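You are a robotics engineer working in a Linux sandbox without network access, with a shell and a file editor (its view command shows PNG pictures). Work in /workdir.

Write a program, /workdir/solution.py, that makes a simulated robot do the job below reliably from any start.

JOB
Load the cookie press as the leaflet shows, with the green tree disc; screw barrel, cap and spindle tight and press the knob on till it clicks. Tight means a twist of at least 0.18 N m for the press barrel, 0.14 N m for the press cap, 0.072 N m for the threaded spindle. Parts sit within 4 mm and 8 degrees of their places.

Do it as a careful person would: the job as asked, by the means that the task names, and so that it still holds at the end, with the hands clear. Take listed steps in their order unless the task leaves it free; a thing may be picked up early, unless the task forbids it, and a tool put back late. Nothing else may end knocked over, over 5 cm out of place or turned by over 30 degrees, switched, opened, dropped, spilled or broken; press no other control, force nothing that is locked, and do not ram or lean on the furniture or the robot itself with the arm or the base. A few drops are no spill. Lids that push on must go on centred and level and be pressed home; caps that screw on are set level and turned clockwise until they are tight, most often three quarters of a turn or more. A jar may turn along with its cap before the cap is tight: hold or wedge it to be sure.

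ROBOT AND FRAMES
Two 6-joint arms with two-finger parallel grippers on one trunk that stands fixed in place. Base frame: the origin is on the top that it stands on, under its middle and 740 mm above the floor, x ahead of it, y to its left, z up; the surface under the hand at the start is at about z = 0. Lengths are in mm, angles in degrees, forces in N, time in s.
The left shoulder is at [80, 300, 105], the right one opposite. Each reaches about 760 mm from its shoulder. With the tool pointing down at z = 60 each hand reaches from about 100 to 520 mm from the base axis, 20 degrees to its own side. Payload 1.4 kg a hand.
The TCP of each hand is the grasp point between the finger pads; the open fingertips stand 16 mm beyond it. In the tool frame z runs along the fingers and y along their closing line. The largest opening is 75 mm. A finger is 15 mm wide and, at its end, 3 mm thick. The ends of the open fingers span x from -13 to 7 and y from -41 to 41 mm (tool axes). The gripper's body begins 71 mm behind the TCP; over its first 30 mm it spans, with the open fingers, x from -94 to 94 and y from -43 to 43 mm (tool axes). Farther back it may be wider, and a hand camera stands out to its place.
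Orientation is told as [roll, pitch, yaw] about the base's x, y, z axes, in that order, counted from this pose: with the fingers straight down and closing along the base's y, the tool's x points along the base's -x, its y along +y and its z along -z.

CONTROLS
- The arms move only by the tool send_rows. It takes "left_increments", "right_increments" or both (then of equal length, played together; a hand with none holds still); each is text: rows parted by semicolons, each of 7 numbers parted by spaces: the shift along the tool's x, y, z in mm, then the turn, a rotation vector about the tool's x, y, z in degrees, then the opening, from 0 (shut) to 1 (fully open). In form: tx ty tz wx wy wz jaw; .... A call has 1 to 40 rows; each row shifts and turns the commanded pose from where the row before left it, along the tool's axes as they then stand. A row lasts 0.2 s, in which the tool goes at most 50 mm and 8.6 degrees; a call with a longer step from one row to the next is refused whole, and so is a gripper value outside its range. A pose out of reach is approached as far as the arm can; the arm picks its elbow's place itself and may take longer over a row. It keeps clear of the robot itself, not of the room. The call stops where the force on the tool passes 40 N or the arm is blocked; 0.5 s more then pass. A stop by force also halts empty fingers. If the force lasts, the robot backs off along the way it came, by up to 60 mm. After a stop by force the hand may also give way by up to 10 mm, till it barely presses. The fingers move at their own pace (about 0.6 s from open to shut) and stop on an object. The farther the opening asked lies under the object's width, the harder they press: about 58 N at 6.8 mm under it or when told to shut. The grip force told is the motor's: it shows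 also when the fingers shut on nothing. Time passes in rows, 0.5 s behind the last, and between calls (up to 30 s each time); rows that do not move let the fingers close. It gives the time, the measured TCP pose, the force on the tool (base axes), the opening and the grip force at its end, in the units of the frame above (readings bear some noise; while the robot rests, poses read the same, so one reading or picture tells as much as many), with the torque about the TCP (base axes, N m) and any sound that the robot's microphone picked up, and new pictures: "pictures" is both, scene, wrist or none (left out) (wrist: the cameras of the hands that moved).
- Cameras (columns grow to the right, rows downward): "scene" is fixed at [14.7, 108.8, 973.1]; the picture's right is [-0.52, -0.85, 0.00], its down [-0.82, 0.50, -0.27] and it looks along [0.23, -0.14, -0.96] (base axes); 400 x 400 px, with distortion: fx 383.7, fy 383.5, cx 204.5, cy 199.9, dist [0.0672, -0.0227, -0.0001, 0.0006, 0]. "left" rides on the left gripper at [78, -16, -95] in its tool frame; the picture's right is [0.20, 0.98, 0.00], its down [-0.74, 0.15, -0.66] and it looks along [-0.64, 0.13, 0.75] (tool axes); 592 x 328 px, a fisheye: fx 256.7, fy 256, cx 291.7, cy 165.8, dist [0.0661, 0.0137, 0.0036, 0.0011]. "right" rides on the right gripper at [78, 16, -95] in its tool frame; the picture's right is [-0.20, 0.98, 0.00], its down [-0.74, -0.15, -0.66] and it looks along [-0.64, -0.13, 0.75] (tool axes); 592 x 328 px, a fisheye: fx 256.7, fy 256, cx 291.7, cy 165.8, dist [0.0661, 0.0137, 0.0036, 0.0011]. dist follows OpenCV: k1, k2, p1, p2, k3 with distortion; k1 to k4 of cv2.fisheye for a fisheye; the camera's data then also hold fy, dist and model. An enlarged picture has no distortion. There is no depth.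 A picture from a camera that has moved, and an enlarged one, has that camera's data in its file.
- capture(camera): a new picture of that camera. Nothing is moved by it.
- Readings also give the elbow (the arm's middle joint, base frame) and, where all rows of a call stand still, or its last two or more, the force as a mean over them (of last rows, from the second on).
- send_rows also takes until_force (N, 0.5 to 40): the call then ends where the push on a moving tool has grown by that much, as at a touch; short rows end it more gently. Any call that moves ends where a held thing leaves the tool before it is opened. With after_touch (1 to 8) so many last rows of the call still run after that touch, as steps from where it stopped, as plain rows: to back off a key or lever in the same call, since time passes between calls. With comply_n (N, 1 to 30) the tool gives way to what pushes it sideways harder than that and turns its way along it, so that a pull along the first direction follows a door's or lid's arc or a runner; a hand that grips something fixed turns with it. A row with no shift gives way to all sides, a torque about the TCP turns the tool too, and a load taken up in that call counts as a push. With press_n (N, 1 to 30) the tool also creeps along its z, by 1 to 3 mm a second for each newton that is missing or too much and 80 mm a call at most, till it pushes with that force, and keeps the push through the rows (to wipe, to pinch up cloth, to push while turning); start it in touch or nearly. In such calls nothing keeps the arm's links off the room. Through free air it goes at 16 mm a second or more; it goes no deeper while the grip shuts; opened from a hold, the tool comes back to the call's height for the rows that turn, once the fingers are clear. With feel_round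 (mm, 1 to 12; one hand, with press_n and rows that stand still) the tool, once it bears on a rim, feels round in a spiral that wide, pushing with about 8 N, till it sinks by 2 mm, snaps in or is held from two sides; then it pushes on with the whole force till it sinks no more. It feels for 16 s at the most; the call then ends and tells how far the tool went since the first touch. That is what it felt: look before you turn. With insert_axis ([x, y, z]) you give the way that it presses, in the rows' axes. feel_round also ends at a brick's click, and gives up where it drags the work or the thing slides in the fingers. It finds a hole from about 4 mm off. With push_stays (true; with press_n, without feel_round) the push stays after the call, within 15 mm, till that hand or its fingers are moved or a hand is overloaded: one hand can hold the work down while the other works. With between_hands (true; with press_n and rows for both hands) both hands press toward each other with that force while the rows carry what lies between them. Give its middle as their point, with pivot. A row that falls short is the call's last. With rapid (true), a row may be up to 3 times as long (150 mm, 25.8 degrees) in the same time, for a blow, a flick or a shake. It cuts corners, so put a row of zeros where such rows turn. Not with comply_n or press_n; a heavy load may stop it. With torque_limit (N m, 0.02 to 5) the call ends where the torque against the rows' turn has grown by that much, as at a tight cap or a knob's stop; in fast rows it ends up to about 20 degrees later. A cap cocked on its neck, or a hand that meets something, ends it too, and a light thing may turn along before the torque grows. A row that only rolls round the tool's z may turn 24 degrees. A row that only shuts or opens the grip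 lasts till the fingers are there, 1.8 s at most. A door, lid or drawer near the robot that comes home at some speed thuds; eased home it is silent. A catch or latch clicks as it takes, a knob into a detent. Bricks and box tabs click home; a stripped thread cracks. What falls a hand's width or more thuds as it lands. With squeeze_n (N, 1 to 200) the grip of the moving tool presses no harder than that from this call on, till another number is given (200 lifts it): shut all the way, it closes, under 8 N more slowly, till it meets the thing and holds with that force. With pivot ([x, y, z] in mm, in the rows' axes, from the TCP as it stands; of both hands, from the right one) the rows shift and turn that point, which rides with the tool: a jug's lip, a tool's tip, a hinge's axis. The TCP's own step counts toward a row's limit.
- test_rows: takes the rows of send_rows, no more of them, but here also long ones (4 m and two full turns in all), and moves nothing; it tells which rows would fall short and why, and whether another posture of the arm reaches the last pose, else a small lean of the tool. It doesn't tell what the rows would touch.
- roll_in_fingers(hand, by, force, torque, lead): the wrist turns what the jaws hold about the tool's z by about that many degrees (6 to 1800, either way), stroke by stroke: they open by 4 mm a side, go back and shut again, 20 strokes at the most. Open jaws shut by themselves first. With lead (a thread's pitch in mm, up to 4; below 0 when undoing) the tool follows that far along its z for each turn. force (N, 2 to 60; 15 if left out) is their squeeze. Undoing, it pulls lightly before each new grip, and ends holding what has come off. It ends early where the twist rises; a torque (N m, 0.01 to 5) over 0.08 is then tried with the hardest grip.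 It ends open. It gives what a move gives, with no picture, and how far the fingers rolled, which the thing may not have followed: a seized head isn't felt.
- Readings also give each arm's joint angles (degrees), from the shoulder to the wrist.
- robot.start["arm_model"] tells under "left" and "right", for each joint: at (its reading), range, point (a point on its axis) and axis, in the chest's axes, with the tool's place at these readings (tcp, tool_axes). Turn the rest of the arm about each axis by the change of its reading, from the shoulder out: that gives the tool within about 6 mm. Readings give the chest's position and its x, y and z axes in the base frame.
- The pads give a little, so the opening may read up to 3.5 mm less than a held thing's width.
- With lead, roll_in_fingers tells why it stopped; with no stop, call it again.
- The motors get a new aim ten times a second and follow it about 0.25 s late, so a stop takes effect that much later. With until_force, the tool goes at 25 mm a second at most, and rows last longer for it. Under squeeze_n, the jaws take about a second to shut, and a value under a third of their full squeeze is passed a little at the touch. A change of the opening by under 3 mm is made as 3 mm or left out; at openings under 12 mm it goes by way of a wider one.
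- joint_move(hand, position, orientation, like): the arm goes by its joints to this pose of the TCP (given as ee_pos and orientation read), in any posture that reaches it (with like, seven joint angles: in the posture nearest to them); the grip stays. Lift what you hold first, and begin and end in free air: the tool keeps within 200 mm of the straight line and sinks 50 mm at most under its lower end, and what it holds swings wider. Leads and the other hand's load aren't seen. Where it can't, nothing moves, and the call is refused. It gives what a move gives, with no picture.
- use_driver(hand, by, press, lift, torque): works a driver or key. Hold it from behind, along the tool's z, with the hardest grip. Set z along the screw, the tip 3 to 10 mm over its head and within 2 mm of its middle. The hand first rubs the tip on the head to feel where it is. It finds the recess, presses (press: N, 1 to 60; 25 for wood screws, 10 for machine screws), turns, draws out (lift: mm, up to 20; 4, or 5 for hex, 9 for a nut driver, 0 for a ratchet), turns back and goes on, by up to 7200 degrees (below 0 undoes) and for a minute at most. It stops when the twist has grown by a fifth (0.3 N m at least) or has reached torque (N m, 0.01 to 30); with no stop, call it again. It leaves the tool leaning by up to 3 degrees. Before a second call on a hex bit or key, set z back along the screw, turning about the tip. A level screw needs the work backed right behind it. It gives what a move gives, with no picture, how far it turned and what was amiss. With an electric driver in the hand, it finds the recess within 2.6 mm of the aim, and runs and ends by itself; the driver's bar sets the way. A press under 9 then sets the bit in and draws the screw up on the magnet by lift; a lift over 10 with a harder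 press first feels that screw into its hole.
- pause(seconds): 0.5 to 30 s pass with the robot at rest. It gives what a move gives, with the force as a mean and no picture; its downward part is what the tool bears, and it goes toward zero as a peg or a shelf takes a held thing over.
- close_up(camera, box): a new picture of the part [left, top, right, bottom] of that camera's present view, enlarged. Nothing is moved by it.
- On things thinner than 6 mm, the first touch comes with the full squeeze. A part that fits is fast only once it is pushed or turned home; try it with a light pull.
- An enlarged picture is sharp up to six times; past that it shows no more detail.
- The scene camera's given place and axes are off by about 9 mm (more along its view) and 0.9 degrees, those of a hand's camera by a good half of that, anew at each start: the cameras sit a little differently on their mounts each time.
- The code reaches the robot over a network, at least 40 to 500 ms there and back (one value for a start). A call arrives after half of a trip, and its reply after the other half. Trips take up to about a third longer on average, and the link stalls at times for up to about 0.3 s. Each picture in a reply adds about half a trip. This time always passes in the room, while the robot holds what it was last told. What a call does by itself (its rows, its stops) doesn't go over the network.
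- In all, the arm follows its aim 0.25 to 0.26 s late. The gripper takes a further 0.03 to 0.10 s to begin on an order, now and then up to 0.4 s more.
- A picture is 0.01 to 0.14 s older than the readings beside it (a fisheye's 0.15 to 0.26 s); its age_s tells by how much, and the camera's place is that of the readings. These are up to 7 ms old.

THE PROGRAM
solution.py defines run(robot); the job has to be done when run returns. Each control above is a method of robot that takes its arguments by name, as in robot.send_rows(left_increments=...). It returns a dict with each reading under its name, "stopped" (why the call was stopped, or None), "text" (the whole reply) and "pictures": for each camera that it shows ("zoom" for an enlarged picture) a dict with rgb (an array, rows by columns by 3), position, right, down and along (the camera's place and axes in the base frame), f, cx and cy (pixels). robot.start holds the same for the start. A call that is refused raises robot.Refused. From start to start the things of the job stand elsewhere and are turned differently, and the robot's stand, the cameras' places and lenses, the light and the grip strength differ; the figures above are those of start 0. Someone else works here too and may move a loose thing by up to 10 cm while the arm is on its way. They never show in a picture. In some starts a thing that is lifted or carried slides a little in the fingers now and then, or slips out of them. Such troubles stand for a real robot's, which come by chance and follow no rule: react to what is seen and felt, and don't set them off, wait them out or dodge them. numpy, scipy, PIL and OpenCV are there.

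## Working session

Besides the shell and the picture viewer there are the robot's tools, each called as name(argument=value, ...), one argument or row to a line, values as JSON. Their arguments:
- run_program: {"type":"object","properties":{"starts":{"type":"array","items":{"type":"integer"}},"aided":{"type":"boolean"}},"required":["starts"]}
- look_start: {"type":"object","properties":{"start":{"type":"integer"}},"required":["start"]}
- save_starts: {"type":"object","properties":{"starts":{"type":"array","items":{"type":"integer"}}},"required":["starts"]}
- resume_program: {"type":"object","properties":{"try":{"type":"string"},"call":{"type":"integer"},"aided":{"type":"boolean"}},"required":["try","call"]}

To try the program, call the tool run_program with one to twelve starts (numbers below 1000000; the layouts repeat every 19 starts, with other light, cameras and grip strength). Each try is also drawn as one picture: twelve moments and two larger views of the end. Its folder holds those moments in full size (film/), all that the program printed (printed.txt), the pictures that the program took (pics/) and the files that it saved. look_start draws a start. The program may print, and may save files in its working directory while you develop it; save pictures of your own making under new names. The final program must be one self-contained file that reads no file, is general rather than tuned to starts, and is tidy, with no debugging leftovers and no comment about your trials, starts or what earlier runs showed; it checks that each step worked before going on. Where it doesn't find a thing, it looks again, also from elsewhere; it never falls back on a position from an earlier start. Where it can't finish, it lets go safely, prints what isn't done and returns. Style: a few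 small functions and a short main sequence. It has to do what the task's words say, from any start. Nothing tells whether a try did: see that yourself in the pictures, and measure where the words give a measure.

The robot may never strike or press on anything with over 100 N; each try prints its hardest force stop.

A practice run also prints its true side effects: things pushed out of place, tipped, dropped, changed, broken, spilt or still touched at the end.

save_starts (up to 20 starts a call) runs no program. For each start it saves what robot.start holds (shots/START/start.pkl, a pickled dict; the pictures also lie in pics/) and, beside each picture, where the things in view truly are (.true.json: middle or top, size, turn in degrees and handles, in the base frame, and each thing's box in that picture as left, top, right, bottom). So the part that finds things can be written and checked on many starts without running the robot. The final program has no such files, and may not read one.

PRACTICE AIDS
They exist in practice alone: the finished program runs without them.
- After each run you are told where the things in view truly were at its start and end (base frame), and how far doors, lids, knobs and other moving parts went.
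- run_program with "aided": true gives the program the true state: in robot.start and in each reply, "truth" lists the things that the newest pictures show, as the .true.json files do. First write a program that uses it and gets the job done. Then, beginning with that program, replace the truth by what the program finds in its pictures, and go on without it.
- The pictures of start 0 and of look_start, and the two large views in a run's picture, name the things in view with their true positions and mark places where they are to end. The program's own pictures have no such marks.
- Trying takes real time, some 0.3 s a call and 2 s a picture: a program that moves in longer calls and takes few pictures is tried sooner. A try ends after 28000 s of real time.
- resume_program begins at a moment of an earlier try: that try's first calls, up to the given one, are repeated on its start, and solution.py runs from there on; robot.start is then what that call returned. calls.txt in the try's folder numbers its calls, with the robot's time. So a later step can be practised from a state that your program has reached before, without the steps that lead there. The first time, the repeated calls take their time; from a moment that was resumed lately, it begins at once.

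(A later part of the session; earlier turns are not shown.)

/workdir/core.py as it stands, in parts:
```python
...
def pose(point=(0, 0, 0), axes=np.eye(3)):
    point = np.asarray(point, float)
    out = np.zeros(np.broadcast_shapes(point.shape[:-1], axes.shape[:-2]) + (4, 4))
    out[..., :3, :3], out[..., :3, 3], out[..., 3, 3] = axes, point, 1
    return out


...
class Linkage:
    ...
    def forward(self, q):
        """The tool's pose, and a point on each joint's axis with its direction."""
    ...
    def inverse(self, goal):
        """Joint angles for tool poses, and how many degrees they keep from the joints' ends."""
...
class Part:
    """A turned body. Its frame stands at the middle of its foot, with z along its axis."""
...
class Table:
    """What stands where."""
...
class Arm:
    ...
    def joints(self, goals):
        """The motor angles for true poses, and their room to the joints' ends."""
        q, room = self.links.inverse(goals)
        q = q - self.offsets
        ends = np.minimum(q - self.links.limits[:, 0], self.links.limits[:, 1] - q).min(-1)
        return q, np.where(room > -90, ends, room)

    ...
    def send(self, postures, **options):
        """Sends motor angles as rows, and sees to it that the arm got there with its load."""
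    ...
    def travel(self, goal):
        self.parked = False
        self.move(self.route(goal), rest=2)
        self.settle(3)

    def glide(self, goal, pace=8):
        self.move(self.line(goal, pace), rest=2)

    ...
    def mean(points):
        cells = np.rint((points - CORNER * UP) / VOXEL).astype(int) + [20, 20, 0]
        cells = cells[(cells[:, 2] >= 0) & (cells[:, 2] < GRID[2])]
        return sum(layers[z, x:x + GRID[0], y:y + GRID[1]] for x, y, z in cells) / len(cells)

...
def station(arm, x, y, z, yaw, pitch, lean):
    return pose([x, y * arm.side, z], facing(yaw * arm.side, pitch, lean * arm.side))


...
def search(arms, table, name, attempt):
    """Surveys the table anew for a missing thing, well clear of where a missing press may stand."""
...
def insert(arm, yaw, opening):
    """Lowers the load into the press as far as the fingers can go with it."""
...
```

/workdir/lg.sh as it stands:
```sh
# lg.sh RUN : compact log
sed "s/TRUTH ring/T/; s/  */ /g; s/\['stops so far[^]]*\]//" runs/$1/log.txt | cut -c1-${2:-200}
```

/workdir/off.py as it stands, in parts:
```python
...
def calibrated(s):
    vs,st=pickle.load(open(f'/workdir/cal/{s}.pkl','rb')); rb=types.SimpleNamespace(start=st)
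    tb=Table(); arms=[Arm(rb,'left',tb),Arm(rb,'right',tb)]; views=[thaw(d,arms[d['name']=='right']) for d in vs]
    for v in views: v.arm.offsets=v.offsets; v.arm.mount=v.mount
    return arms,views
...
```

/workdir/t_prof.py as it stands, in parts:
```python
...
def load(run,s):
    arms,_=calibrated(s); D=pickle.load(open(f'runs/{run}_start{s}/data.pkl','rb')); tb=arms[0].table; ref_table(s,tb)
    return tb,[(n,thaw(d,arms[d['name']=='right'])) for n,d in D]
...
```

```bash
cd /workdir && cat > t_err.py <<'EOF'
"""estimated vs true offsets of the load's middle from the press in line_up"""
import re,sys,glob,numpy as np, core
np.set_printoptions(precision=1,suppress=True,linewidth=200)
for run in sorted(sum((glob.glob('runs/'+a+'_start*') for a in sys.argv[1:]),[])):
    L=[l for l in open(run+'/log.txt') if not l.startswith(' #')]; out={}
    for a,b,c in zip(L,L[1:],L[2:]):
        m=re.search(r'fit f(\d+)_\d+_(\w+) .*? at \[([^]]*)\].*T \[([^]]*)\] t(\d+)',a); n=re.search(r'fit f(\d+)_\d+_ring .*? at \[([^]]*)\].*T \[([^]]*)\]',b)
        if m and n and m[1]==n[1] and 'astray' in c and float(n[3].split()[2])<12:
            name=m[2]; est=np.array(m[3].split(),float)-np.array(n[2].split(),float); t=np.array(m[4].split(),float)-[0,0,core.Part(name).height/2]
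            out.setdefault(name,[]).append(f"{np.hypot(*est[:2]):.1f}/{np.hypot(*t[:2]):.1f}z{est[2]-t[2]:+.0f}")
    print(run[5:],*[f'{k}: '+' '.join(v[:4]) for k,v in out.items()],sep=' | ')
EOF
python t_err.py 024 025
```

```text
024_start11 | disc: 0.2/1.4z+0 | barrel: 2.7/2.0z-3 1.2/0.0z-3 2.0/1.0z-3 0.9/1.4z-3 | dough: 3.5/3.2z+0 2.3/2.8z+2 1.5/1.0z+2 2.6/2.2z+0 | piston: 0.3/1.0z+0 0.6/0.0z-1 0.6/2.2z-2 1.8/2.2z+0 | cap: 1.0/2.2z-1 0.9/2.2z-2 0.4/2.0z-2 1.2/1.4z-8 | spindle: 0.7/0.0z-0 0.8/1.0z+0 0.5/1.4z-0 0.8/1.0z+0 | knob: 1.6/1.0z+1 1.2/1.0z-0 1.0/2.2z-0
024_start2 | disc: 1.5/1.4z+1 1.2/1.0z+0 1.0/1.4z+0 0.4/0.0z+1 | barrel: 1.7/1.4z-5 0.9/1.0z-4 1.2/1.0z-3 0.4/1.0z-3 | dough: 0.2/2.0z+1 2.5/2.2z+0 2.1/0.0z-0 1.0/1.4z+0 | piston: 2.4/1.0z+0 2.3/1.4z-0 0.7/1.4z-0 1.1/1.0z+1 | cap: 0.7/0.0z+2 0.5/1.0z+1 2.0/0.0z-1 1.5/0.0z-2 | spindle: 1.5/3.6z+1 0.6/1.4z-1 2.1/3.6z-0 2.0/2.0z+0 | knob: 0.8/2.0z+1 0.2/1.4z+1 1.3/0.0z-1 1.7/0.0z-1
024_start9 | disc: 2.1/2.8z+0 1.0/2.0z-1 0.9/2.0z+0 0.4/1.0z+0 | barrel: 3.3/4.5z-0 1.4/4.1z-0 1.3/4.0z-0 0.7/3.2z-1 | dough: 2.3/3.0z+1 1.9/3.2z+1 2.3/2.0z+1 1.5/2.2z+0 | piston: 1.2/2.0z+0 1.1/1.4z-0 1.4/1.0z-0 2.1/1.0z-2 | cap: 2.0/1.0z+2 2.6/1.0z+1 2.2/1.0z-1 2.2/2.0z-1 | spindle: 0.9/2.0z-1 5.1/3.6z-1 0.7/2.2z-1 1.2/1.4z-0 | knob: 2.4/2.2z+1 1.7/2.8z+1 1.6/4.5z+0 0.9/8.1z+0
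025_start0 | disc: 1.7/2.2z-0 2.3/3.0z+0 0.6/1.0z-0 | barrel: 2.9/4.1z+2 2.7/5.0z+1 2.5/5.8z+2 3.4/6.4z+2
025_start1 | disc: 2.4/2.0z+1 1.3/2.2z-0 1.0/1.0z+0 0.8/0.0z+1 | barrel: 1.6/1.0z-0 1.7/1.4z-1 1.7/2.2z-1 0.3/0.0z-1 | dough: 1.1/1.0z+0 0.4/0.0z+0 | piston: 2.0/2.2z-4 0.9/4.1z-6 2.6/4.0z-2 1.6/2.0z-0 | cap: 1.6/2.0z-5 0.7/3.2z-7 2.1/4.2z-9 1.0/4.0z-12 | spindle: 6.2/4.1z+17 0.7/8.9z+17
025_start10 | disc: 0.4/0.0z+0 | barrel: 2.8/0.0z-1 2.2/1.4z-2 2.5/2.8z-1 2.5/1.4z-2 | dough: 1.2/1.0z-4 1.1/1.4z-2 0.2/1.0z-2 | piston: 1.8/2.2z-1 1.3/0.0z-2 | cap: 0.7/2.8z-6
025_start18 | disc: 0.9/1.0z+0 0.9/1.4z+0 1.6/2.0z+0 1.7/2.0z-0 | barrel: 1.0/1.0z-2 1.5/2.2z-4 0.9/3.6z-1 0.4/3.2z-3 | dough: 2.2/1.4z-3 | piston: 0.1/1.0z-2 2.0/1.0z-0 1.5/1.4z-1 1.5/0.0z-2 | cap: 2.0/1.4z-6 0.7/2.8z-5 | spindle: 19.2/21.2z-0 0.6/1.4z-1 | knob: 1.1/0.0z+0
025_start3 | disc: 0.7/0.0z+0 | barrel: 2.4/3.2z-1 0.5/1.4z-1
025_start5 | disc: 0.3/0.0z+0 | barrel: 2.3/2.2z-1 1.6/1.4z-0 2.5/2.2z-1 0.7/0.0z-1 | dough: 2.4/2.8z-3 | piston: 1.5/2.2z-2 | cap: 1.9/2.8z-6 0.4/3.6z-10 1.1/2.8z-14 3.6/1.4z-5 | spindle: 0.5/2.2z-1 0.8/2.2z-0 2.0/1.0z-1 1.7/1.0z-0 | knob: 1.1/1.4z+1 0.9/1.4z+0 1.5/1.0z+0
025_start6 | disc: 0.7/1.4z+0 | barrel: 2.6/3.2z-0 3.1/3.6z-1 1.3/1.0z-0 1.7/2.0z-0
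025_start7 | disc: 1.5/1.0z+1 0.1/0.0z-0 | barrel: 0.3/2.2z-1 1.1/1.4z-0 1.2/1.4z-1 0.9/1.0z-0 | dough: 0.4/2.0z-2 | piston: 1.7/2.2z-4 | cap: 0.8/4.5z-9 | spindle: 2.6/2.0z-1 0.2/1.0z-0 | knob: 0.6/1.0z+1
```

```bash
cd /workdir && cp -r src tmp/src_025 && cp solution.py tmp/sol_dev.py && cat > solution.py <<'EOF'
import sys; sys.path.insert(0,'/workdir')
from harness import *
def run(robot):
    robot=Spy(robot); tb=Table(); tb.floor=0
    rng=np.random.default_rng(1); data=[]
    for name in ('left','right'):
        arm=Arm(robot,name,tb)
        arm.glide(pose([-10,0,30])@arm.aim,12)
        for k,st in enumerate([(310,400,160,-30,12,0),(330,420,130,-20,62,0),(300,400,230,-40,32,0)]):
            arm.travel(station(arm,*st)); base=arm.aim
            arm.order=arm.links.forward(arm.links.inverse(arm.order)[0])[0]
            F=np.array([0.15,0.23,0.17,0.4,0.48,0.52])
            V={'none':np.zeros(3),
               'fast':np.r_[np.geomspace(3.5,0.7,16)*(-1.)**np.arange(16),0,0],
               'slow':np.r_[np.repeat(np.geomspace(2.2,0.5,12)*(-1.)**np.arange(12),2),0,0]}
            for v,w in V.items():
                for i in range(6):
                    q=arm.joints(pose(rng.uniform(-3,3,3))@base)[0]+rng.uniform(-1,1,6)*[0,0,0,1,1,1]; q0=arm.q
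                    arm.send(q+w[:,None]*F*(1 if i%2 else -1))
                    data.append((name,k,v,q,q0,arm.q))
    pickle.dump(data,open('dither.pkl','wb'))
EOF
```

```text
(no output)
```

run_program(
  starts=[2,11],
  aided=true,
)

```text
start 2: the program ran to its end; ended at 425 s after 120 calls; force stops 0; side effects: none; picture: runs/026_start2/film.png
truly, at the start (base frame, mm): press nose ring middle [235.0, -29.0, 11.0], turned -80.0 degrees; tree disc middle [235.0, 160.0, 23.0], turned -90.0 degrees; chilled dough log middle [335.0, 205.0, 47.0], turned -90.0 degrees; piston middle [186.0, -138.0, 19.0], turned 134.0 degrees; press barrel middle [351.0, 135.0, 32.0], turned 89.0 degrees; press cap middle [356.0, -181.0, 21.0], turned -130.0 degrees; threaded spindle middle [327.0, -247.0, 62.0], turned -89.0 degrees; press knob middle [245.0, -216.0, 18.0], turned -45.0 degrees; parts board middle [275.0, -198.0, 18.0], turned -89.0 degrees; star disc middle [235.0, 222.0, 23.0], turned -90.0 degrees; disc board middle [290.0, 160.0, 11.0], turned -90.0 degrees; cross disc middle [235.0, 98.0, 23.0], turned -90.0 degrees; leaflet middle [534.0, -17.0, 133.0], turned -94.0 degrees
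truly, at the end (base frame, mm): press nose ring middle [235.0, -29.0, 11.0], turned -80.0 degrees; tree disc middle [235.0, 160.0, 23.0], turned -90.0 degrees; chilled dough log middle [335.0, 205.0, 47.0], turned -90.0 degrees; piston middle [186.0, -138.0, 19.0], turned 134.0 degrees; press barrel middle [351.0, 135.0, 32.0], turned 89.0 degrees; press cap middle [356.0, -181.0, 21.0], turned -130.0 degrees; threaded spindle middle [327.0, -247.0, 62.0], turned -89.0 degrees; press knob middle [245.0, -216.0, 18.0], turned -45.0 degrees; star disc middle [235.0, 222.0, 23.0], turned -90.0 degrees; parts board middle [275.0, -198.0, 18.0], turned -89.0 degrees; disc board middle [290.0, 160.0, 11.0], turned -90.0 degrees; cross disc middle [235.0, 98.0, 23.0], turned -90.0 degrees

start 11: the program ran to its end; ended at 442 s after 120 calls; force stops 0; side effects: none; picture: runs/026_start11/film.png
truly, at the start (base frame, mm): press nose ring middle [231.0, 2.0, 11.0], turned -69.0 degrees; tree disc middle [235.0, 160.0, 23.0], turned -90.0 degrees; chilled dough log middle [346.0, 193.0, 47.0], turned 10.0 degrees; piston middle [268.0, -185.0, 19.0], turned 37.0 degrees; press barrel middle [398.0, 26.0, 24.0], turned -23.0 degrees; press cap middle [362.0, -121.0, 21.0], turned -22.0 degrees; threaded spindle middle [340.0, -250.0, 62.0], turned -90.0 degrees; press knob middle [240.0, -250.0, 18.0], turned -90.0 degrees; parts board middle [290.0, -200.0, 18.0], turned -90.0 degrees; star disc middle [235.0, 222.0, 23.0], turned -90.0 degrees; disc board middle [290.0, 160.0, 11.0], turned -90.0 degrees; leaflet middle [545.0, -93.0, 133.0], turned -85.0 degrees; cross disc middle [235.0, 98.0, 23.0], turned -90.0 degrees; brown carton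 left top flap middle [370.0, 460.0, -187.0], turned to 0.0 degrees (shut 90.0, open 0.0); brown carton left wall middle [285.0, 460.0, -187.0], turned to 2.0 degrees (shut 90.0, open 0.0)
truly, at the end (base frame, mm): press nose ring middle [231.0, 2.0, 11.0], turned -69.0 degrees; tree disc middle [235.0, 160.0, 23.0], turned -90.0 degrees; chilled dough log middle [346.0, 193.0, 47.0], turned 10.0 degrees; piston middle [268.0, -185.0, 19.0], turned 37.0 degrees; press barrel middle [398.0, 26.0, 24.0], turned -23.0 degrees; press cap middle [362.0, -121.0, 21.0], turned -22.0 degrees; threaded spindle middle [340.0, -250.0, 62.0], turned -90.0 degrees; press knob middle [240.0, -250.0, 18.0], turned -90.0 degrees; star disc middle [235.0, 222.0, 23.0], turned -90.0 degrees; parts board middle [290.0, -200.0, 18.0], turned -90.0 degrees; disc board middle [290.0, 160.0, 11.0], turned -90.0 degrees; cross disc middle [235.0, 98.0, 23.0], turned -90.0 degrees; leaflet middle [545.0, -93.0, 133.0], turned -85.0 degrees; brown carton left wall middle [285.0, 460.0, -187.0], turned to 2.0 degrees (shut 90.0, open 0.0); brown carton left top flap middle [370.0, 460.0, -187.0], turned to 0.0 degrees (shut 90.0, open 0.0)
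truly, parts that move: brown carton left top flap turns from 90 (shut) to 0 (open) degrees: 0 at the start, 0 to 0 on the way, 0 at the end; brown carton left wall turns from 90 (shut) to 0 (open) degrees: 2 at the start, 2 to 2 on the way, 2 at the end
```

```bash
cd /workdir; cat > t_dith.py <<'EOF'
import pickle,numpy as np,glob,sys
np.set_printoptions(precision=2,suppress=True,linewidth=200)
for f in sorted(glob.glob(f'runs/{sys.argv[1]}_start*/dither.pkl')):
    D=pickle.load(open(f,'rb'))
    for key in dict.fromkeys(d[:3] for d in D):
        e=np.array([d[5]-d[3] for d in D if d[:3]==key]); print(f[5:16],key,'mean',e.mean(0),'sd',e.std(0))
EOF
python t_dith.py 026
```

```text
026_start11 ('left', 0, 'none') mean [ 0.04  0.04  0.04 -0.21  0.09  0.11] sd [0.1  0.2  0.16 0.28 0.43 0.31]
026_start11 ('left', 0, 'fast') mean [ 0.05  0.07 -0.07  0.    0.1   0.06] sd [0.12 0.12 0.13 0.07 0.08 0.13]
026_start11 ('left', 0, 'slow') mean [-0.04  0.01  0.02  0.04  0.09 -0.05] sd [0.13 0.08 0.11 0.07 0.07 0.12]
026_start11 ('left', 1, 'none') mean [-0.08 -0.19  0.05  0.08  0.01  0.09] sd [0.14 0.24 0.12 0.34 0.48 0.55]
026_start11 ('left', 1, 'fast') mean [ 0.04  0.09  0.    0.01  0.16 -0.09] sd [0.06 0.17 0.21 0.23 0.11 0.18]
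026_start11 ('left', 1, 'slow') mean [ 0.07  0.16  0.04 -0.21  0.1   0.11] sd [0.14 0.09 0.1  0.12 0.09 0.16]
026_start11 ('left', 2, 'none') mean [ 0.39 -0.68  1.27 -1.97  0.42 -0.02] sd [0.13 0.12 0.13 0.68 0.45 0.5 ]
026_start11 ('left', 2, 'fast') mean [ 0.22 -0.98  1.61 -1.62  0.5  -0.22] sd [0.09 0.05 0.17 0.67 0.12 0.07]
026_start11 ('left', 2, 'slow') mean [ 0.26 -1.04  1.64 -1.9   0.51 -0.15] sd [0.08 0.13 0.12 0.65 0.07 0.09]
026_start11 ('right', 0, 'none') mean [ 0.23 -0.01 -0.01 -0.22  0.31  0.09] sd [0.14 0.17 0.21 0.35 0.3  0.39]
026_start11 ('right', 0, 'fast') mean [ 0.14  0.06 -0.03 -0.    0.08  0.17] sd [0.05 0.09 0.13 0.07 0.11 0.08]
026_start11 ('right', 0, 'slow') mean [ 0.06  0.04 -0.02  0.01  0.04  0.03] sd [0.14 0.08 0.16 0.12 0.08 0.13]
026_start11 ('right', 1, 'none') mean [ 0.09 -0.12  0.21 -0.31 -0.12  0.13] sd [0.13 0.15 0.18 0.52 0.55 0.52]
026_start11 ('right', 1, 'fast') mean [ 0.15 -0.11 -0.03  0.1   0.12  0.03] sd [0.07 0.15 0.11 0.09 0.14 0.1 ]
026_start11 ('right', 1, 'slow') mean [ 0.1  -0.    0.01 -0.02  0.09  0.02] sd [0.14 0.14 0.05 0.21 0.13 0.07]
026_start11 ('right', 2, 'none') mean [ 0.44 -0.64  1.1  -1.26  0.14  0.67] sd [0.15 0.14 0.22 0.71 0.47 0.3 ]
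026_start11 ('right', 2, 'fast') mean [ 0.58 -0.66  1.18 -1.92  0.4   0.78] sd [0.17 0.07 0.13 0.85 0.18 0.16]
026_start11 ('right', 2, 'slow') mean [ 0.66 -0.76  1.26 -1.94  0.4   0.77] sd [0.06 0.14 0.18 0.62 0.04 0.1 ]
026_start2/ ('left', 0, 'none') mean [-0.06  0.03  0.01 -0.04  0.18 -0.16] sd [0.1  0.23 0.31 0.32 0.4  0.4 ]
026_start2/ ('left', 0, 'fast') mean [-0.05  0.17 -0.11  0.15  0.07 -0.12] sd [0.12 0.11 0.25 0.12 0.12 0.09]
026_start2/ ('left', 0, 'slow') mean [-0.08  0.08 -0.06  0.08  0.01 -0.14] sd [0.1  0.11 0.14 0.09 0.07 0.09]
026_start2/ ('left', 1, 'none') mean [-0.04  0.11 -0.05 -0.13  0.1  -0.06] sd [0.13 0.19 0.22 0.31 0.41 0.33]
026_start2/ ('left', 1, 'fast') mean [-0.03  0.15  0.02  0.13  0.06 -0.14] sd [0.07 0.14 0.11 0.17 0.08 0.11]
026_start2/ ('left', 1, 'slow') mean [-0.11  0.36  0.08 -0.2  -0.04 -0.22] sd [0.08 0.02 0.12 0.2  0.1  0.14]
026_start2/ ('left', 2, 'none') mean [ 0.28 -0.3   0.72 -1.62  0.17  0.3 ] sd [0.13 0.18 0.2  0.68 0.41 0.46]
026_start2/ ('left', 2, 'fast') mean [ 0.12 -0.49  0.91 -1.52  0.19  0.34] sd [0.1  0.08 0.12 0.65 0.13 0.09]
026_start2/ ('left', 2, 'slow') mean [ 0.16 -0.44  0.84 -1.72  0.19  0.32] sd [0.1  0.07 0.13 0.63 0.07 0.11]
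026_start2/ ('right', 0, 'none') mean [ 0.02 -0.   -0.17  0.06  0.2   0.08] sd [0.1  0.11 0.14 0.35 0.31 0.35]
026_start2/ ('right', 0, 'fast') mean [ 0.03  0.11 -0.06 -0.02  0.12  0.04] sd [0.06 0.12 0.2  0.07 0.07 0.11]
026_start2/ ('right', 0, 'slow') mean [ 0.04  0.07  0.08  0.    0.12 -0.09] sd [0.05 0.07 0.1  0.1  0.01 0.09]
026_start2/ ('right', 1, 'none') mean [-0.03 -0.04  0.23 -0.09 -0.08 -0.2 ] sd [0.12 0.2  0.26 0.63 0.26 0.61]
026_start2/ ('right', 1, 'fast') mean [ 0.04  0.11 -0.1   0.25  0.08 -0.17] sd [0.04 0.22 0.2  0.18 0.06 0.13]
026_start2/ ('right', 1, 'slow') mean [ 0.07  0.12 -0.03 -0.04  0.1  -0.05] sd [0.06 0.19 0.2  0.18 0.1  0.11]
026_start2/ ('right', 2, 'none') mean [ 0.55 -0.45  0.94 -1.43  0.12  0.47] sd [0.17 0.17 0.1  0.76 0.49 0.43]
026_start2/ ('right', 2, 'fast') mean [ 0.57 -0.53  1.16 -1.97  0.38  0.7 ] sd [0.09 0.08 0.18 0.84 0.13 0.14]
026_start2/ ('right', 2, 'slow') mean [ 0.45 -0.51  1.08 -1.92  0.27  0.63] sd [0.14 0.05 0.12 0.65 0.04 0.04]
```

```bash
cd /workdir && cat > t_dith.py <<'EOF'
from off import *
arms,_=calibrated(2)
for f in sorted(glob.glob(f'runs/{sys.argv[1]}_start*/dither.pkl')):
    D=pickle.load(open(f,'rb'))
    for key in dict.fromkeys(d[:3] for d in D):
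        if key[1]==2 or key[2]=='none': continue
        S=[d for d in D if d[:3]==key]; K=arms[key[0]=='right'].links
        e=np.array([d[5]-d[3] for d in S]); a=K.forward(np.array([d[5] for d in S]))[0]; b=K.forward(np.array([d[3] for d in S]))[0]
        c=(a-b)[:,:3,3]
        sg=np.array([-1,1]*3)[:,None]; res=lambda e:np.r_[e[::2]-e[::2].mean(0),e[1::2]-e[1::2].mean(0)].std(0)*1.22
        print(f[9:16],key,'bias',(e*sg).mean(0),'sd',res(e),'tcp sd',c.std(0),res(c))
EOF
python t_dith.py 026
```

```text
start11 ('left', 0, 'fast') bias [ 0.   -0.04  0.06 -0.03  0.07  0.01] sd [0.14 0.14 0.15 0.08 0.06 0.16] tcp sd [0.55 0.4  0.3 ] [0.63 0.46 0.36]
start11 ('left', 0, 'slow') bias [ 0.   -0.   -0.06 -0.02  0.01 -0.02] sd [0.15 0.09 0.12 0.08 0.09 0.14] tcp sd [0.58 0.36 0.38] [0.62 0.4  0.34]
start11 ('left', 1, 'fast') bias [-0.   -0.04  0.04 -0.03 -0.1  -0.01] sd [0.07 0.21 0.25 0.27 0.06 0.22] tcp sd [0.51 0.66 0.61] [0.62 0.74 0.72]
start11 ('left', 1, 'slow') bias [ 0.07 -0.03  0.04 -0.03 -0.03  0.01] sd [0.15 0.1  0.11 0.14 0.1  0.2 ] tcp sd [0.38 0.62 0.13] [0.43 0.52 0.16]
start11 ('right', 0, 'fast') bias [ 0.04  0.02 -0.06 -0.02 -0.    0.01] sd [0.03 0.11 0.14 0.08 0.14 0.1 ] tcp sd [0.66 0.4  0.55] [0.67 0.47 0.63]
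start11 ('right', 0, 'slow') bias [-0.12 -0.04 -0.01  0.04 -0.05 -0.1 ] sd [0.08 0.08 0.2  0.13 0.08 0.11] tcp sd [0.38 0.47 0.58] [0.29 0.31 0.66]
start11 ('right', 1, 'fast') bias [ 0.02  0.12 -0.06  0.01 -0.03 -0.06] sd [0.08 0.1  0.11 0.11 0.16 0.09] tcp sd [0.38 0.37 0.7 ] [0.34 0.43 0.83]
start11 ('right', 1, 'slow') bias [-0.11 -0.04 -0.01  0.08 -0.09 -0.03] sd [0.12 0.16 0.06 0.24 0.11 0.08] tcp sd [0.45 0.41 0.57] [0.42 0.47 0.6 ]
start2/ ('left', 0, 'fast') bias [ 0.06  0.   -0.07  0.    0.11  0.02] sd [0.13 0.13 0.29 0.15 0.06 0.1 ] tcp sd [0.92 0.39 0.67] [1.09 0.45 0.72]
start2/ ('left', 0, 'slow') bias [ 0.02 -0.04 -0.05  0.01 -0.01  0.01] sd [0.12 0.13 0.16 0.11 0.09 0.11] tcp sd [0.71 0.25 0.61] [0.85 0.3  0.59]
start2/ ('left', 1, 'fast') bias [ 0.04  0.02 -0.03 -0.06 -0.04  0.03] sd [0.06 0.17 0.13 0.19 0.08 0.13] tcp sd [0.39 0.33 0.66] [0.25 0.4  0.72]
start2/ ('left', 1, 'slow') bias [ 0.01 -0.01  0.05 -0.13 -0.08  0.02] sd [0.09 0.02 0.13 0.18 0.08 0.17] tcp sd [0.33 0.53 0.49] [0.29 0.64 0.58]
start2/ ('right', 0, 'fast') bias [ 0.    0.08 -0.16  0.01 -0.04  0.02] sd [0.08 0.11 0.15 0.08 0.07 0.13] tcp sd [0.96 0.35 0.48] [0.89 0.41 0.37]
start2/ ('right', 0, 'slow') bias [-0.   -0.01 -0.02  0.02  0.    0.04] sd [0.07 0.09 0.12 0.12 0.02 0.1 ] tcp sd [0.51 0.29 0.26] [0.63 0.36 0.25]
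start2/ ('right', 1, 'fast') bias [ 0.03 -0.16  0.16 -0.13 -0.04  0.11] sd [0.04 0.19 0.14 0.16 0.06 0.09] tcp sd [0.5  0.77 0.47] [0.57 0.68 0.58]
start2/ ('right', 1, 'slow') bias [ 0.02 -0.13  0.12 -0.09 -0.03  0.06] sd [0.06 0.18 0.19 0.19 0.12 0.12] tcp sd [0.29 0.51 0.73] [0.33 0.42 0.89]
```

```bash
cd /workdir && cp tmp/sol_dev.py solution.py; sh lg.sh 025_start7 200 | grep -B22 -A14 '!!' | grep -v "^ #.* n3 \[" | head -44; echo; sh lg.sh 025_start1 220 | grep -B8 -A3 'left the tool' | head -14; grep -h "heard\|slid\|slip" runs/025_*/log.txt | sed 's/.*\[\(.heard[^]]*\)\].*/\1/' | cut -c1-200 | sort | uniq -c
```

```text
 fit f091_015_barrel [0.39, 0.39] at [304.3 -94.3 103.2] moved [ 0.2 -0. -0. ] tilt 95.7 by 0.0 | T [22. 0. 95.] t95 y-95
 fit f091_016_ring [0.37, 0.37] at [230.6 -94.1 2.2] moved [-0.5 0.5 -0.8] tilt 0.1 by 0.1 | T [229. -93. 11.] t0 y-94
 #92 207.1 l n21 [236.4, -87.7, 123.6] [-3.4, 66.7, 39.8] F [-0.56, 0.13, 1.96] [0.1, -0.12, -0.04] w 46.5 53.7 
 #94 210.0 l n4 [235.4, -88.8, 118.0] [-3.2, 67.9, 39.8] F [-0.3, 0.13, 1.64] [0.21, -0.01, 0.03] w 46.5 54.2 
 fit f099_017_barrel [0.31, 0.31] at [230.3 -94.2 27. ] moved [ 0.1 0. -0.1] tilt 0.2 by 0.2 | T [-2. -1. 77.] t0 y2
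 fit f099_018_ring [0.29, 0.2] at [230.5 -94. 3.1] moved [0. 0.1 0.9] tilt 0.2 by 0.2 | T [229. -93. 11.] t0 y-94
<< astray [ 0.4 -1.1 0.2] | T [-2. -1. 77.] t0 y2
 #100 218.2 l n6 [235.3, -88.3, 105.7] [-3.1, 69.8, 40.4] F [-0.01, 0.73, 3.95] [0.14, -0.01, -0.08] w 46.5 54.0 
 fit f101_019_barrel [0.29, 0.3] at [229.5 -94.6 21.5] moved [ 0.5 0.4 -0.5] tilt 0.9 by 0.8 | T [-1. -1. 74.] t2 y3
<< astray [1.3 1. 0.9] | T [-1. -1. 74.] t2 y3
 #102 221.2 l n4 [235.1, -87.9, 106.4] [-2.9, 69.9, 40.6] F [-0.25, 0.29, 0.41] [0.02, 0.03, -0.05] w 56.4 0.1 
 #103 223.1 l n6 [256.0, -71.0, 116.3] [-4.4, 69.0, 39.2] F [-7.7, 2.11, 0.93] [-0.08, 0.03, 0.06] w 56.4 0.0 
<< vantage left score 18.6
 #104 230.6 l n22 [165.3, -63.6, 140.3] [-25.5, -16.3, 19.3] F [-0.15, 0.21, 2.4] [0.08, 0.13, -0.09] w 74.4 0.1 
 fit f105_020_ring [0.33, 0.34] at [228.3 -95.1 2.9] moved [-2.4 -1.1 -0.2] tilt 0.1 by 0.1 | T [227. -93. 11.] t0 y-92
 fit f105_021_barrel FAILED [0.14, 0.17] at [228.2 -95.1 20.3] moved [0. 0. 0.] tilt 0.0 by 0.0 | T [ 292. -106. 27.] t94 y147
!! barrel: the barrel is not where it should be
>> withdraw 105 left
 #106 233.6 l n6 [165.3, -63.8, 140.0] [-25.4, -16.3, 19.3] F [-0.36, 3.19, 0.08] [0.06, 0.05, -0.1] w 74.4 0.1 
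>> withdraw 106 right
>> search 106 barrel
 #107 238.3 l n20 [226.1, 348.4, 215.9] [-2.0, -21.4, 9.6] F [-0.45, -0.05, -3.72] [0.07, -0.05, 0.08] w 74.4 0.1 
 #108 240.6 l n8 [301.7, 290.5, 156.9] [-3.0, 0.7, -13.0] F [-4.07, 0.48, -3.84] [-0.07, -0.02, 0.05] w 74.4 0.1 
 #110 244.3 l n14 [188.5, 307.3, 159.2] [10.0, -6.5, -77.1] F [0.12, -0.31, 1.97] [-0.08, -0.04, 0.05] w 74.4 0.1 
 #112 248.1 l n14 [203.4, 287.7, 156.9] [-2.5, -1.4, -6.6] F [-2.93, -0.96, -3.38] [0.08, -0.01, -0.05] w 74.4 0.0 
 #115 252.1 l n9 [242.4, 117.7, 160.3] [-2.1, 0.7, -20.3] F [-4.03, 2.76, -2.74] [-0.03, 0.1, -0.05] w 74.4 0.1 
 #117 256.5 l n17 [211.3, 57.1, 168.0] [23.2, -4.3, -97.3] F [1.3, -5.13, 2.8] [0.05, 0.12, 0.02] w 74.4 0.0 
 #119 260.2 l n14 [143.5, 104.8, 267.8] [-0.8, -33.9, -35.3] F [1.56, 0.57, -3.77] [-0.06, 0.06, -0.1] w 74.4 0.1 
 #121 263.4 l n11 [217.4, 167.4, 185.5] [-37.0, -33.3, 19.3] F [0.25, 0.34, 2.17] [0.15, 0.09, 0.08] w 74.4 0.1 
 #123 267.7 l n17 [275.9, 329.5, 267.8] [30.1, -32.6, -77.8] F [-0.61, -2.54, -4.13] [0.04, -0.02, 0.09] w 74.4 0.1 
--
<< astray [0.8 0.5 0.1] | T [ 0. 1. 233.] t1 y132
 #628 1221.0 r n8 [228.0, -89.7, 234.0] [-0.6, -36.5, 50.6] F [1.31, 1.97, 5.26] [-0.08, 0.06, -0.05] w 41.7 53.4 
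 fit f629_140_knob [0.66, 0.66] at [230.3 -87.2 211.2] moved [-0.3 -0.3 0.1] tilt 0.3 by 0.1 | T [ 0. 1. 220.] t1 y132
<< astray [1.7 0.6 0.3] | T [ 0. 1. 220.] t1 y132
 fit f631_141_knob [0.66, 0.66] at [230.6 -87.4 211.3] moved [-0. -0. 0.] tilt 0.4 by 0.1 | T [ 1. 1. 220.] t1 y132
<< astray [1.4 0.6 0.4] | T [ 1. 1. 220.] t1 y132
 #637 1231.4 r n4 [227.2, -90.5, 232.8] [0.0, -36.1, 50.4] F [-1.7, -1.6, -2.6] [0.03, 0.06, -0.09] w 41.7 53.7 
 #638 1233.1 r n4 [228.0, -90.6, 233.3] [-0.1, -36.3, 50.5] F [1.2, 2.31, 3.0] [-0.05, 0.08, -0.05] w 55.8 0.0 
 #639 1235.0 r n6 [218.8, -103.2, 258.7] [-0.1, -37.2, 50.5] F [-0.01, 0.69, -3.71] [0.08, -0.04, -0.06] w 55.8 0.1 
<< vantage left score 14.1
 #640 1239.1 r n14 [233.5, -350.9, 220.7] [-1.7, -23.1, -12.4] F [1.96, 0.31, 1.53] [-0.05, -0.06, -0.07] w 74.7 0.1 
 #641 1244.3 l n23 [211.1, 41.8, 236.5] [25.0, -17.8, -117.8] F [-1.58, 3.08, -4.1] [0.04, 0.07, -0.01] w 75.0 0.0 
 fit f642_142_ring [0.37, 0.37] at [227.9 -88.8 2.4] moved [-3.3 -0.1 1.2] tilt 0.4 by 0.4 | T [228. -88. 11.] t0 y148

 #498 891.9 r n29 [242.0, -170.0, 131.0] [-1.9, -11.5, 109.2] F [-3.07, -2.63, -3.42] [-0.04, -0.07, -0.04] w 71.8 0.0 
 fit f499_118_cap [0.23, 0.25] at [ 237.9 -182.5 110.2] moved [-3.8 -5.4 -1.2] tilt 0.1 by 0.1 | T [261. -21. 21.] t180 y3
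 fit f499_119_ring [0.32, 0.4] at [ 236.3 -193.7 0.1] moved [ -1.4 -11.1 -2.7] tilt 1.0 by 1.0 | T [ 241. -188. 11.] t0 y-165
 #500 894.6 r n3 [238.1, -175.2, 129.4] [-1.9, -11.6, 109.3] F [2.43, 3.04, 2.06] [-0.02, -0.07, -0.09] w 71.8 0.1 
 #501 895.7 r n3 [239.8, -175.3, 131.6] [-2.3, -12.0, 109.3] F [-1.88, 0.28, -3.24] [-0.03, -0.1, -0.12] w 71.8 0.1 
 #502 897.1 r n3 {'squeeze_n': 200} [238.1, -174.7, 131.4] [-2.3, -11.9, 109.7] F [-0.75, -0.39, -0.47] [0.03, -0.07, 0.02] w 43.2 56.3 
 #503 898.4 r n4 [237.3, -174.7, 130.3] [-1.9, -12.0, 109.6] F [-1.3, -0.2, 14.6] [-0.01, -0.28, -0.06] w 43.2 56.3 
 #504 899.8 r n4 [240.4, -171.9, 129.3] [-2.5, -13.3, 86.8] F [1.3, 1.4, 16.3] [-0.14, -0.06, 0.27] w 42.7 52.8 
 #505 901.0 r n4 [235.2, -173.0, 125.1] [-0.7, -13.0, 82.4] F [0.0, 0.7, 0.2] [-0.1, 0.02, 0.0] w 0.0 39.7 stopped in row 1 (right hand): the held thing left the tool; the commanded pose is now the measured one ['stopped
!! cap: the right arm was stopped (stopped in row 1 (right hand): the held thing left the tool; the commanded pose is now the measured one)
>> withdraw 505 left
>> withdraw 505 right
 #506 902.7 r n6 [235.2, -173.0, 125.1] [-0.7, -13.0, 82.4] F [0.26, 1.01, 0.52] [-0.07, 0.05, 0.02] w 0.0 39.6 
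      3 'heard: snap'
      2 'heard: thud'
```

```bash
cd /workdir && cat > t_match.py <<'EOF'
import re,sys,glob,numpy as np,collections
np.set_printoptions(precision=2,suppress=True,linewidth=200)
M=collections.defaultdict(list)
for run in sorted(sum((glob.glob('runs/'+a+'_start*') for a in sys.argv[1:]),[])):
    for l in open(run+'/log.txt'):
        if l.startswith('!!') and 'askew' not in l: break
        m=re.search(r'fit f(\d+)_\d+_(\w+) .*?\[([^]]*)\] at',l)
        if m: M[m[2]].append((max(map(float,m[3].split(','))),run[5:]+':'+m[1]))
for k,v in M.items():
    v.sort(); print(k,len(v),np.percentile([x[0] for x in v],[2,10,50,90]),*[f'{a}@{b}' for a,b in v[:7]])
EOF
python t_match.py 024 025
```

```text
disc 59 [0.49 0.52 0.57 0.61] 0.49@025_start0:059 0.49@025_start6:044 0.5@025_start0:053 0.5@025_start0:065 0.51@024_start9:053 0.52@024_start9:070 0.52@025_start3:038
ring 348 [0.23 0.32 0.41 0.57] 0.14@025_start18:105 0.16@025_start18:111 0.17@025_start10:096 0.17@025_start1:098 0.19@025_start3:085 0.2@024_start2:075 0.23@025_start0:137
barrel 180 [0.24 0.26 0.4  0.49] 0.17@025_start7:105 0.23@025_start0:183 0.24@025_start0:155 0.24@025_start0:171 0.24@025_start0:193 0.24@025_start6:058 0.25@025_start0:177
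dough 42 [0.25 0.43 0.51 0.58] 0.22@025_start10:247 0.26@025_start1:212 0.26@025_start5:208 0.27@025_start18:215 0.43@025_start5:203 0.44@025_start10:225 0.44@025_start10:243
piston 47 [0.41 0.43 0.57 0.6 ] 0.4@025_start18:257 0.41@025_start18:253 0.43@025_start10:275 0.43@025_start18:251 0.43@025_start1:265 0.43@025_start5:230 0.44@025_start5:235
cap 76 [0.23 0.59 0.66 0.69] 0.22@025_start10:318 0.22@025_start1:377 0.24@025_start10:302 0.29@025_start10:304 0.31@025_start1:363 0.35@025_start1:361 0.57@025_start18:259
spindle 70 [0.41 0.49 0.52 0.54] 0.39@025_start18:352 0.41@025_start18:358 0.41@025_start18:364 0.42@025_start18:377 0.45@025_start18:366 0.46@024_start11:222 0.48@025_start5:416
knob 23 [0.42 0.58 0.65 0.67] 0.4@025_start5:632 0.44@025_start18:570 0.57@025_start18:541 0.6@024_start11:422 0.6@025_start5:591 0.63@025_start18:549 0.63@025_start18:555
```

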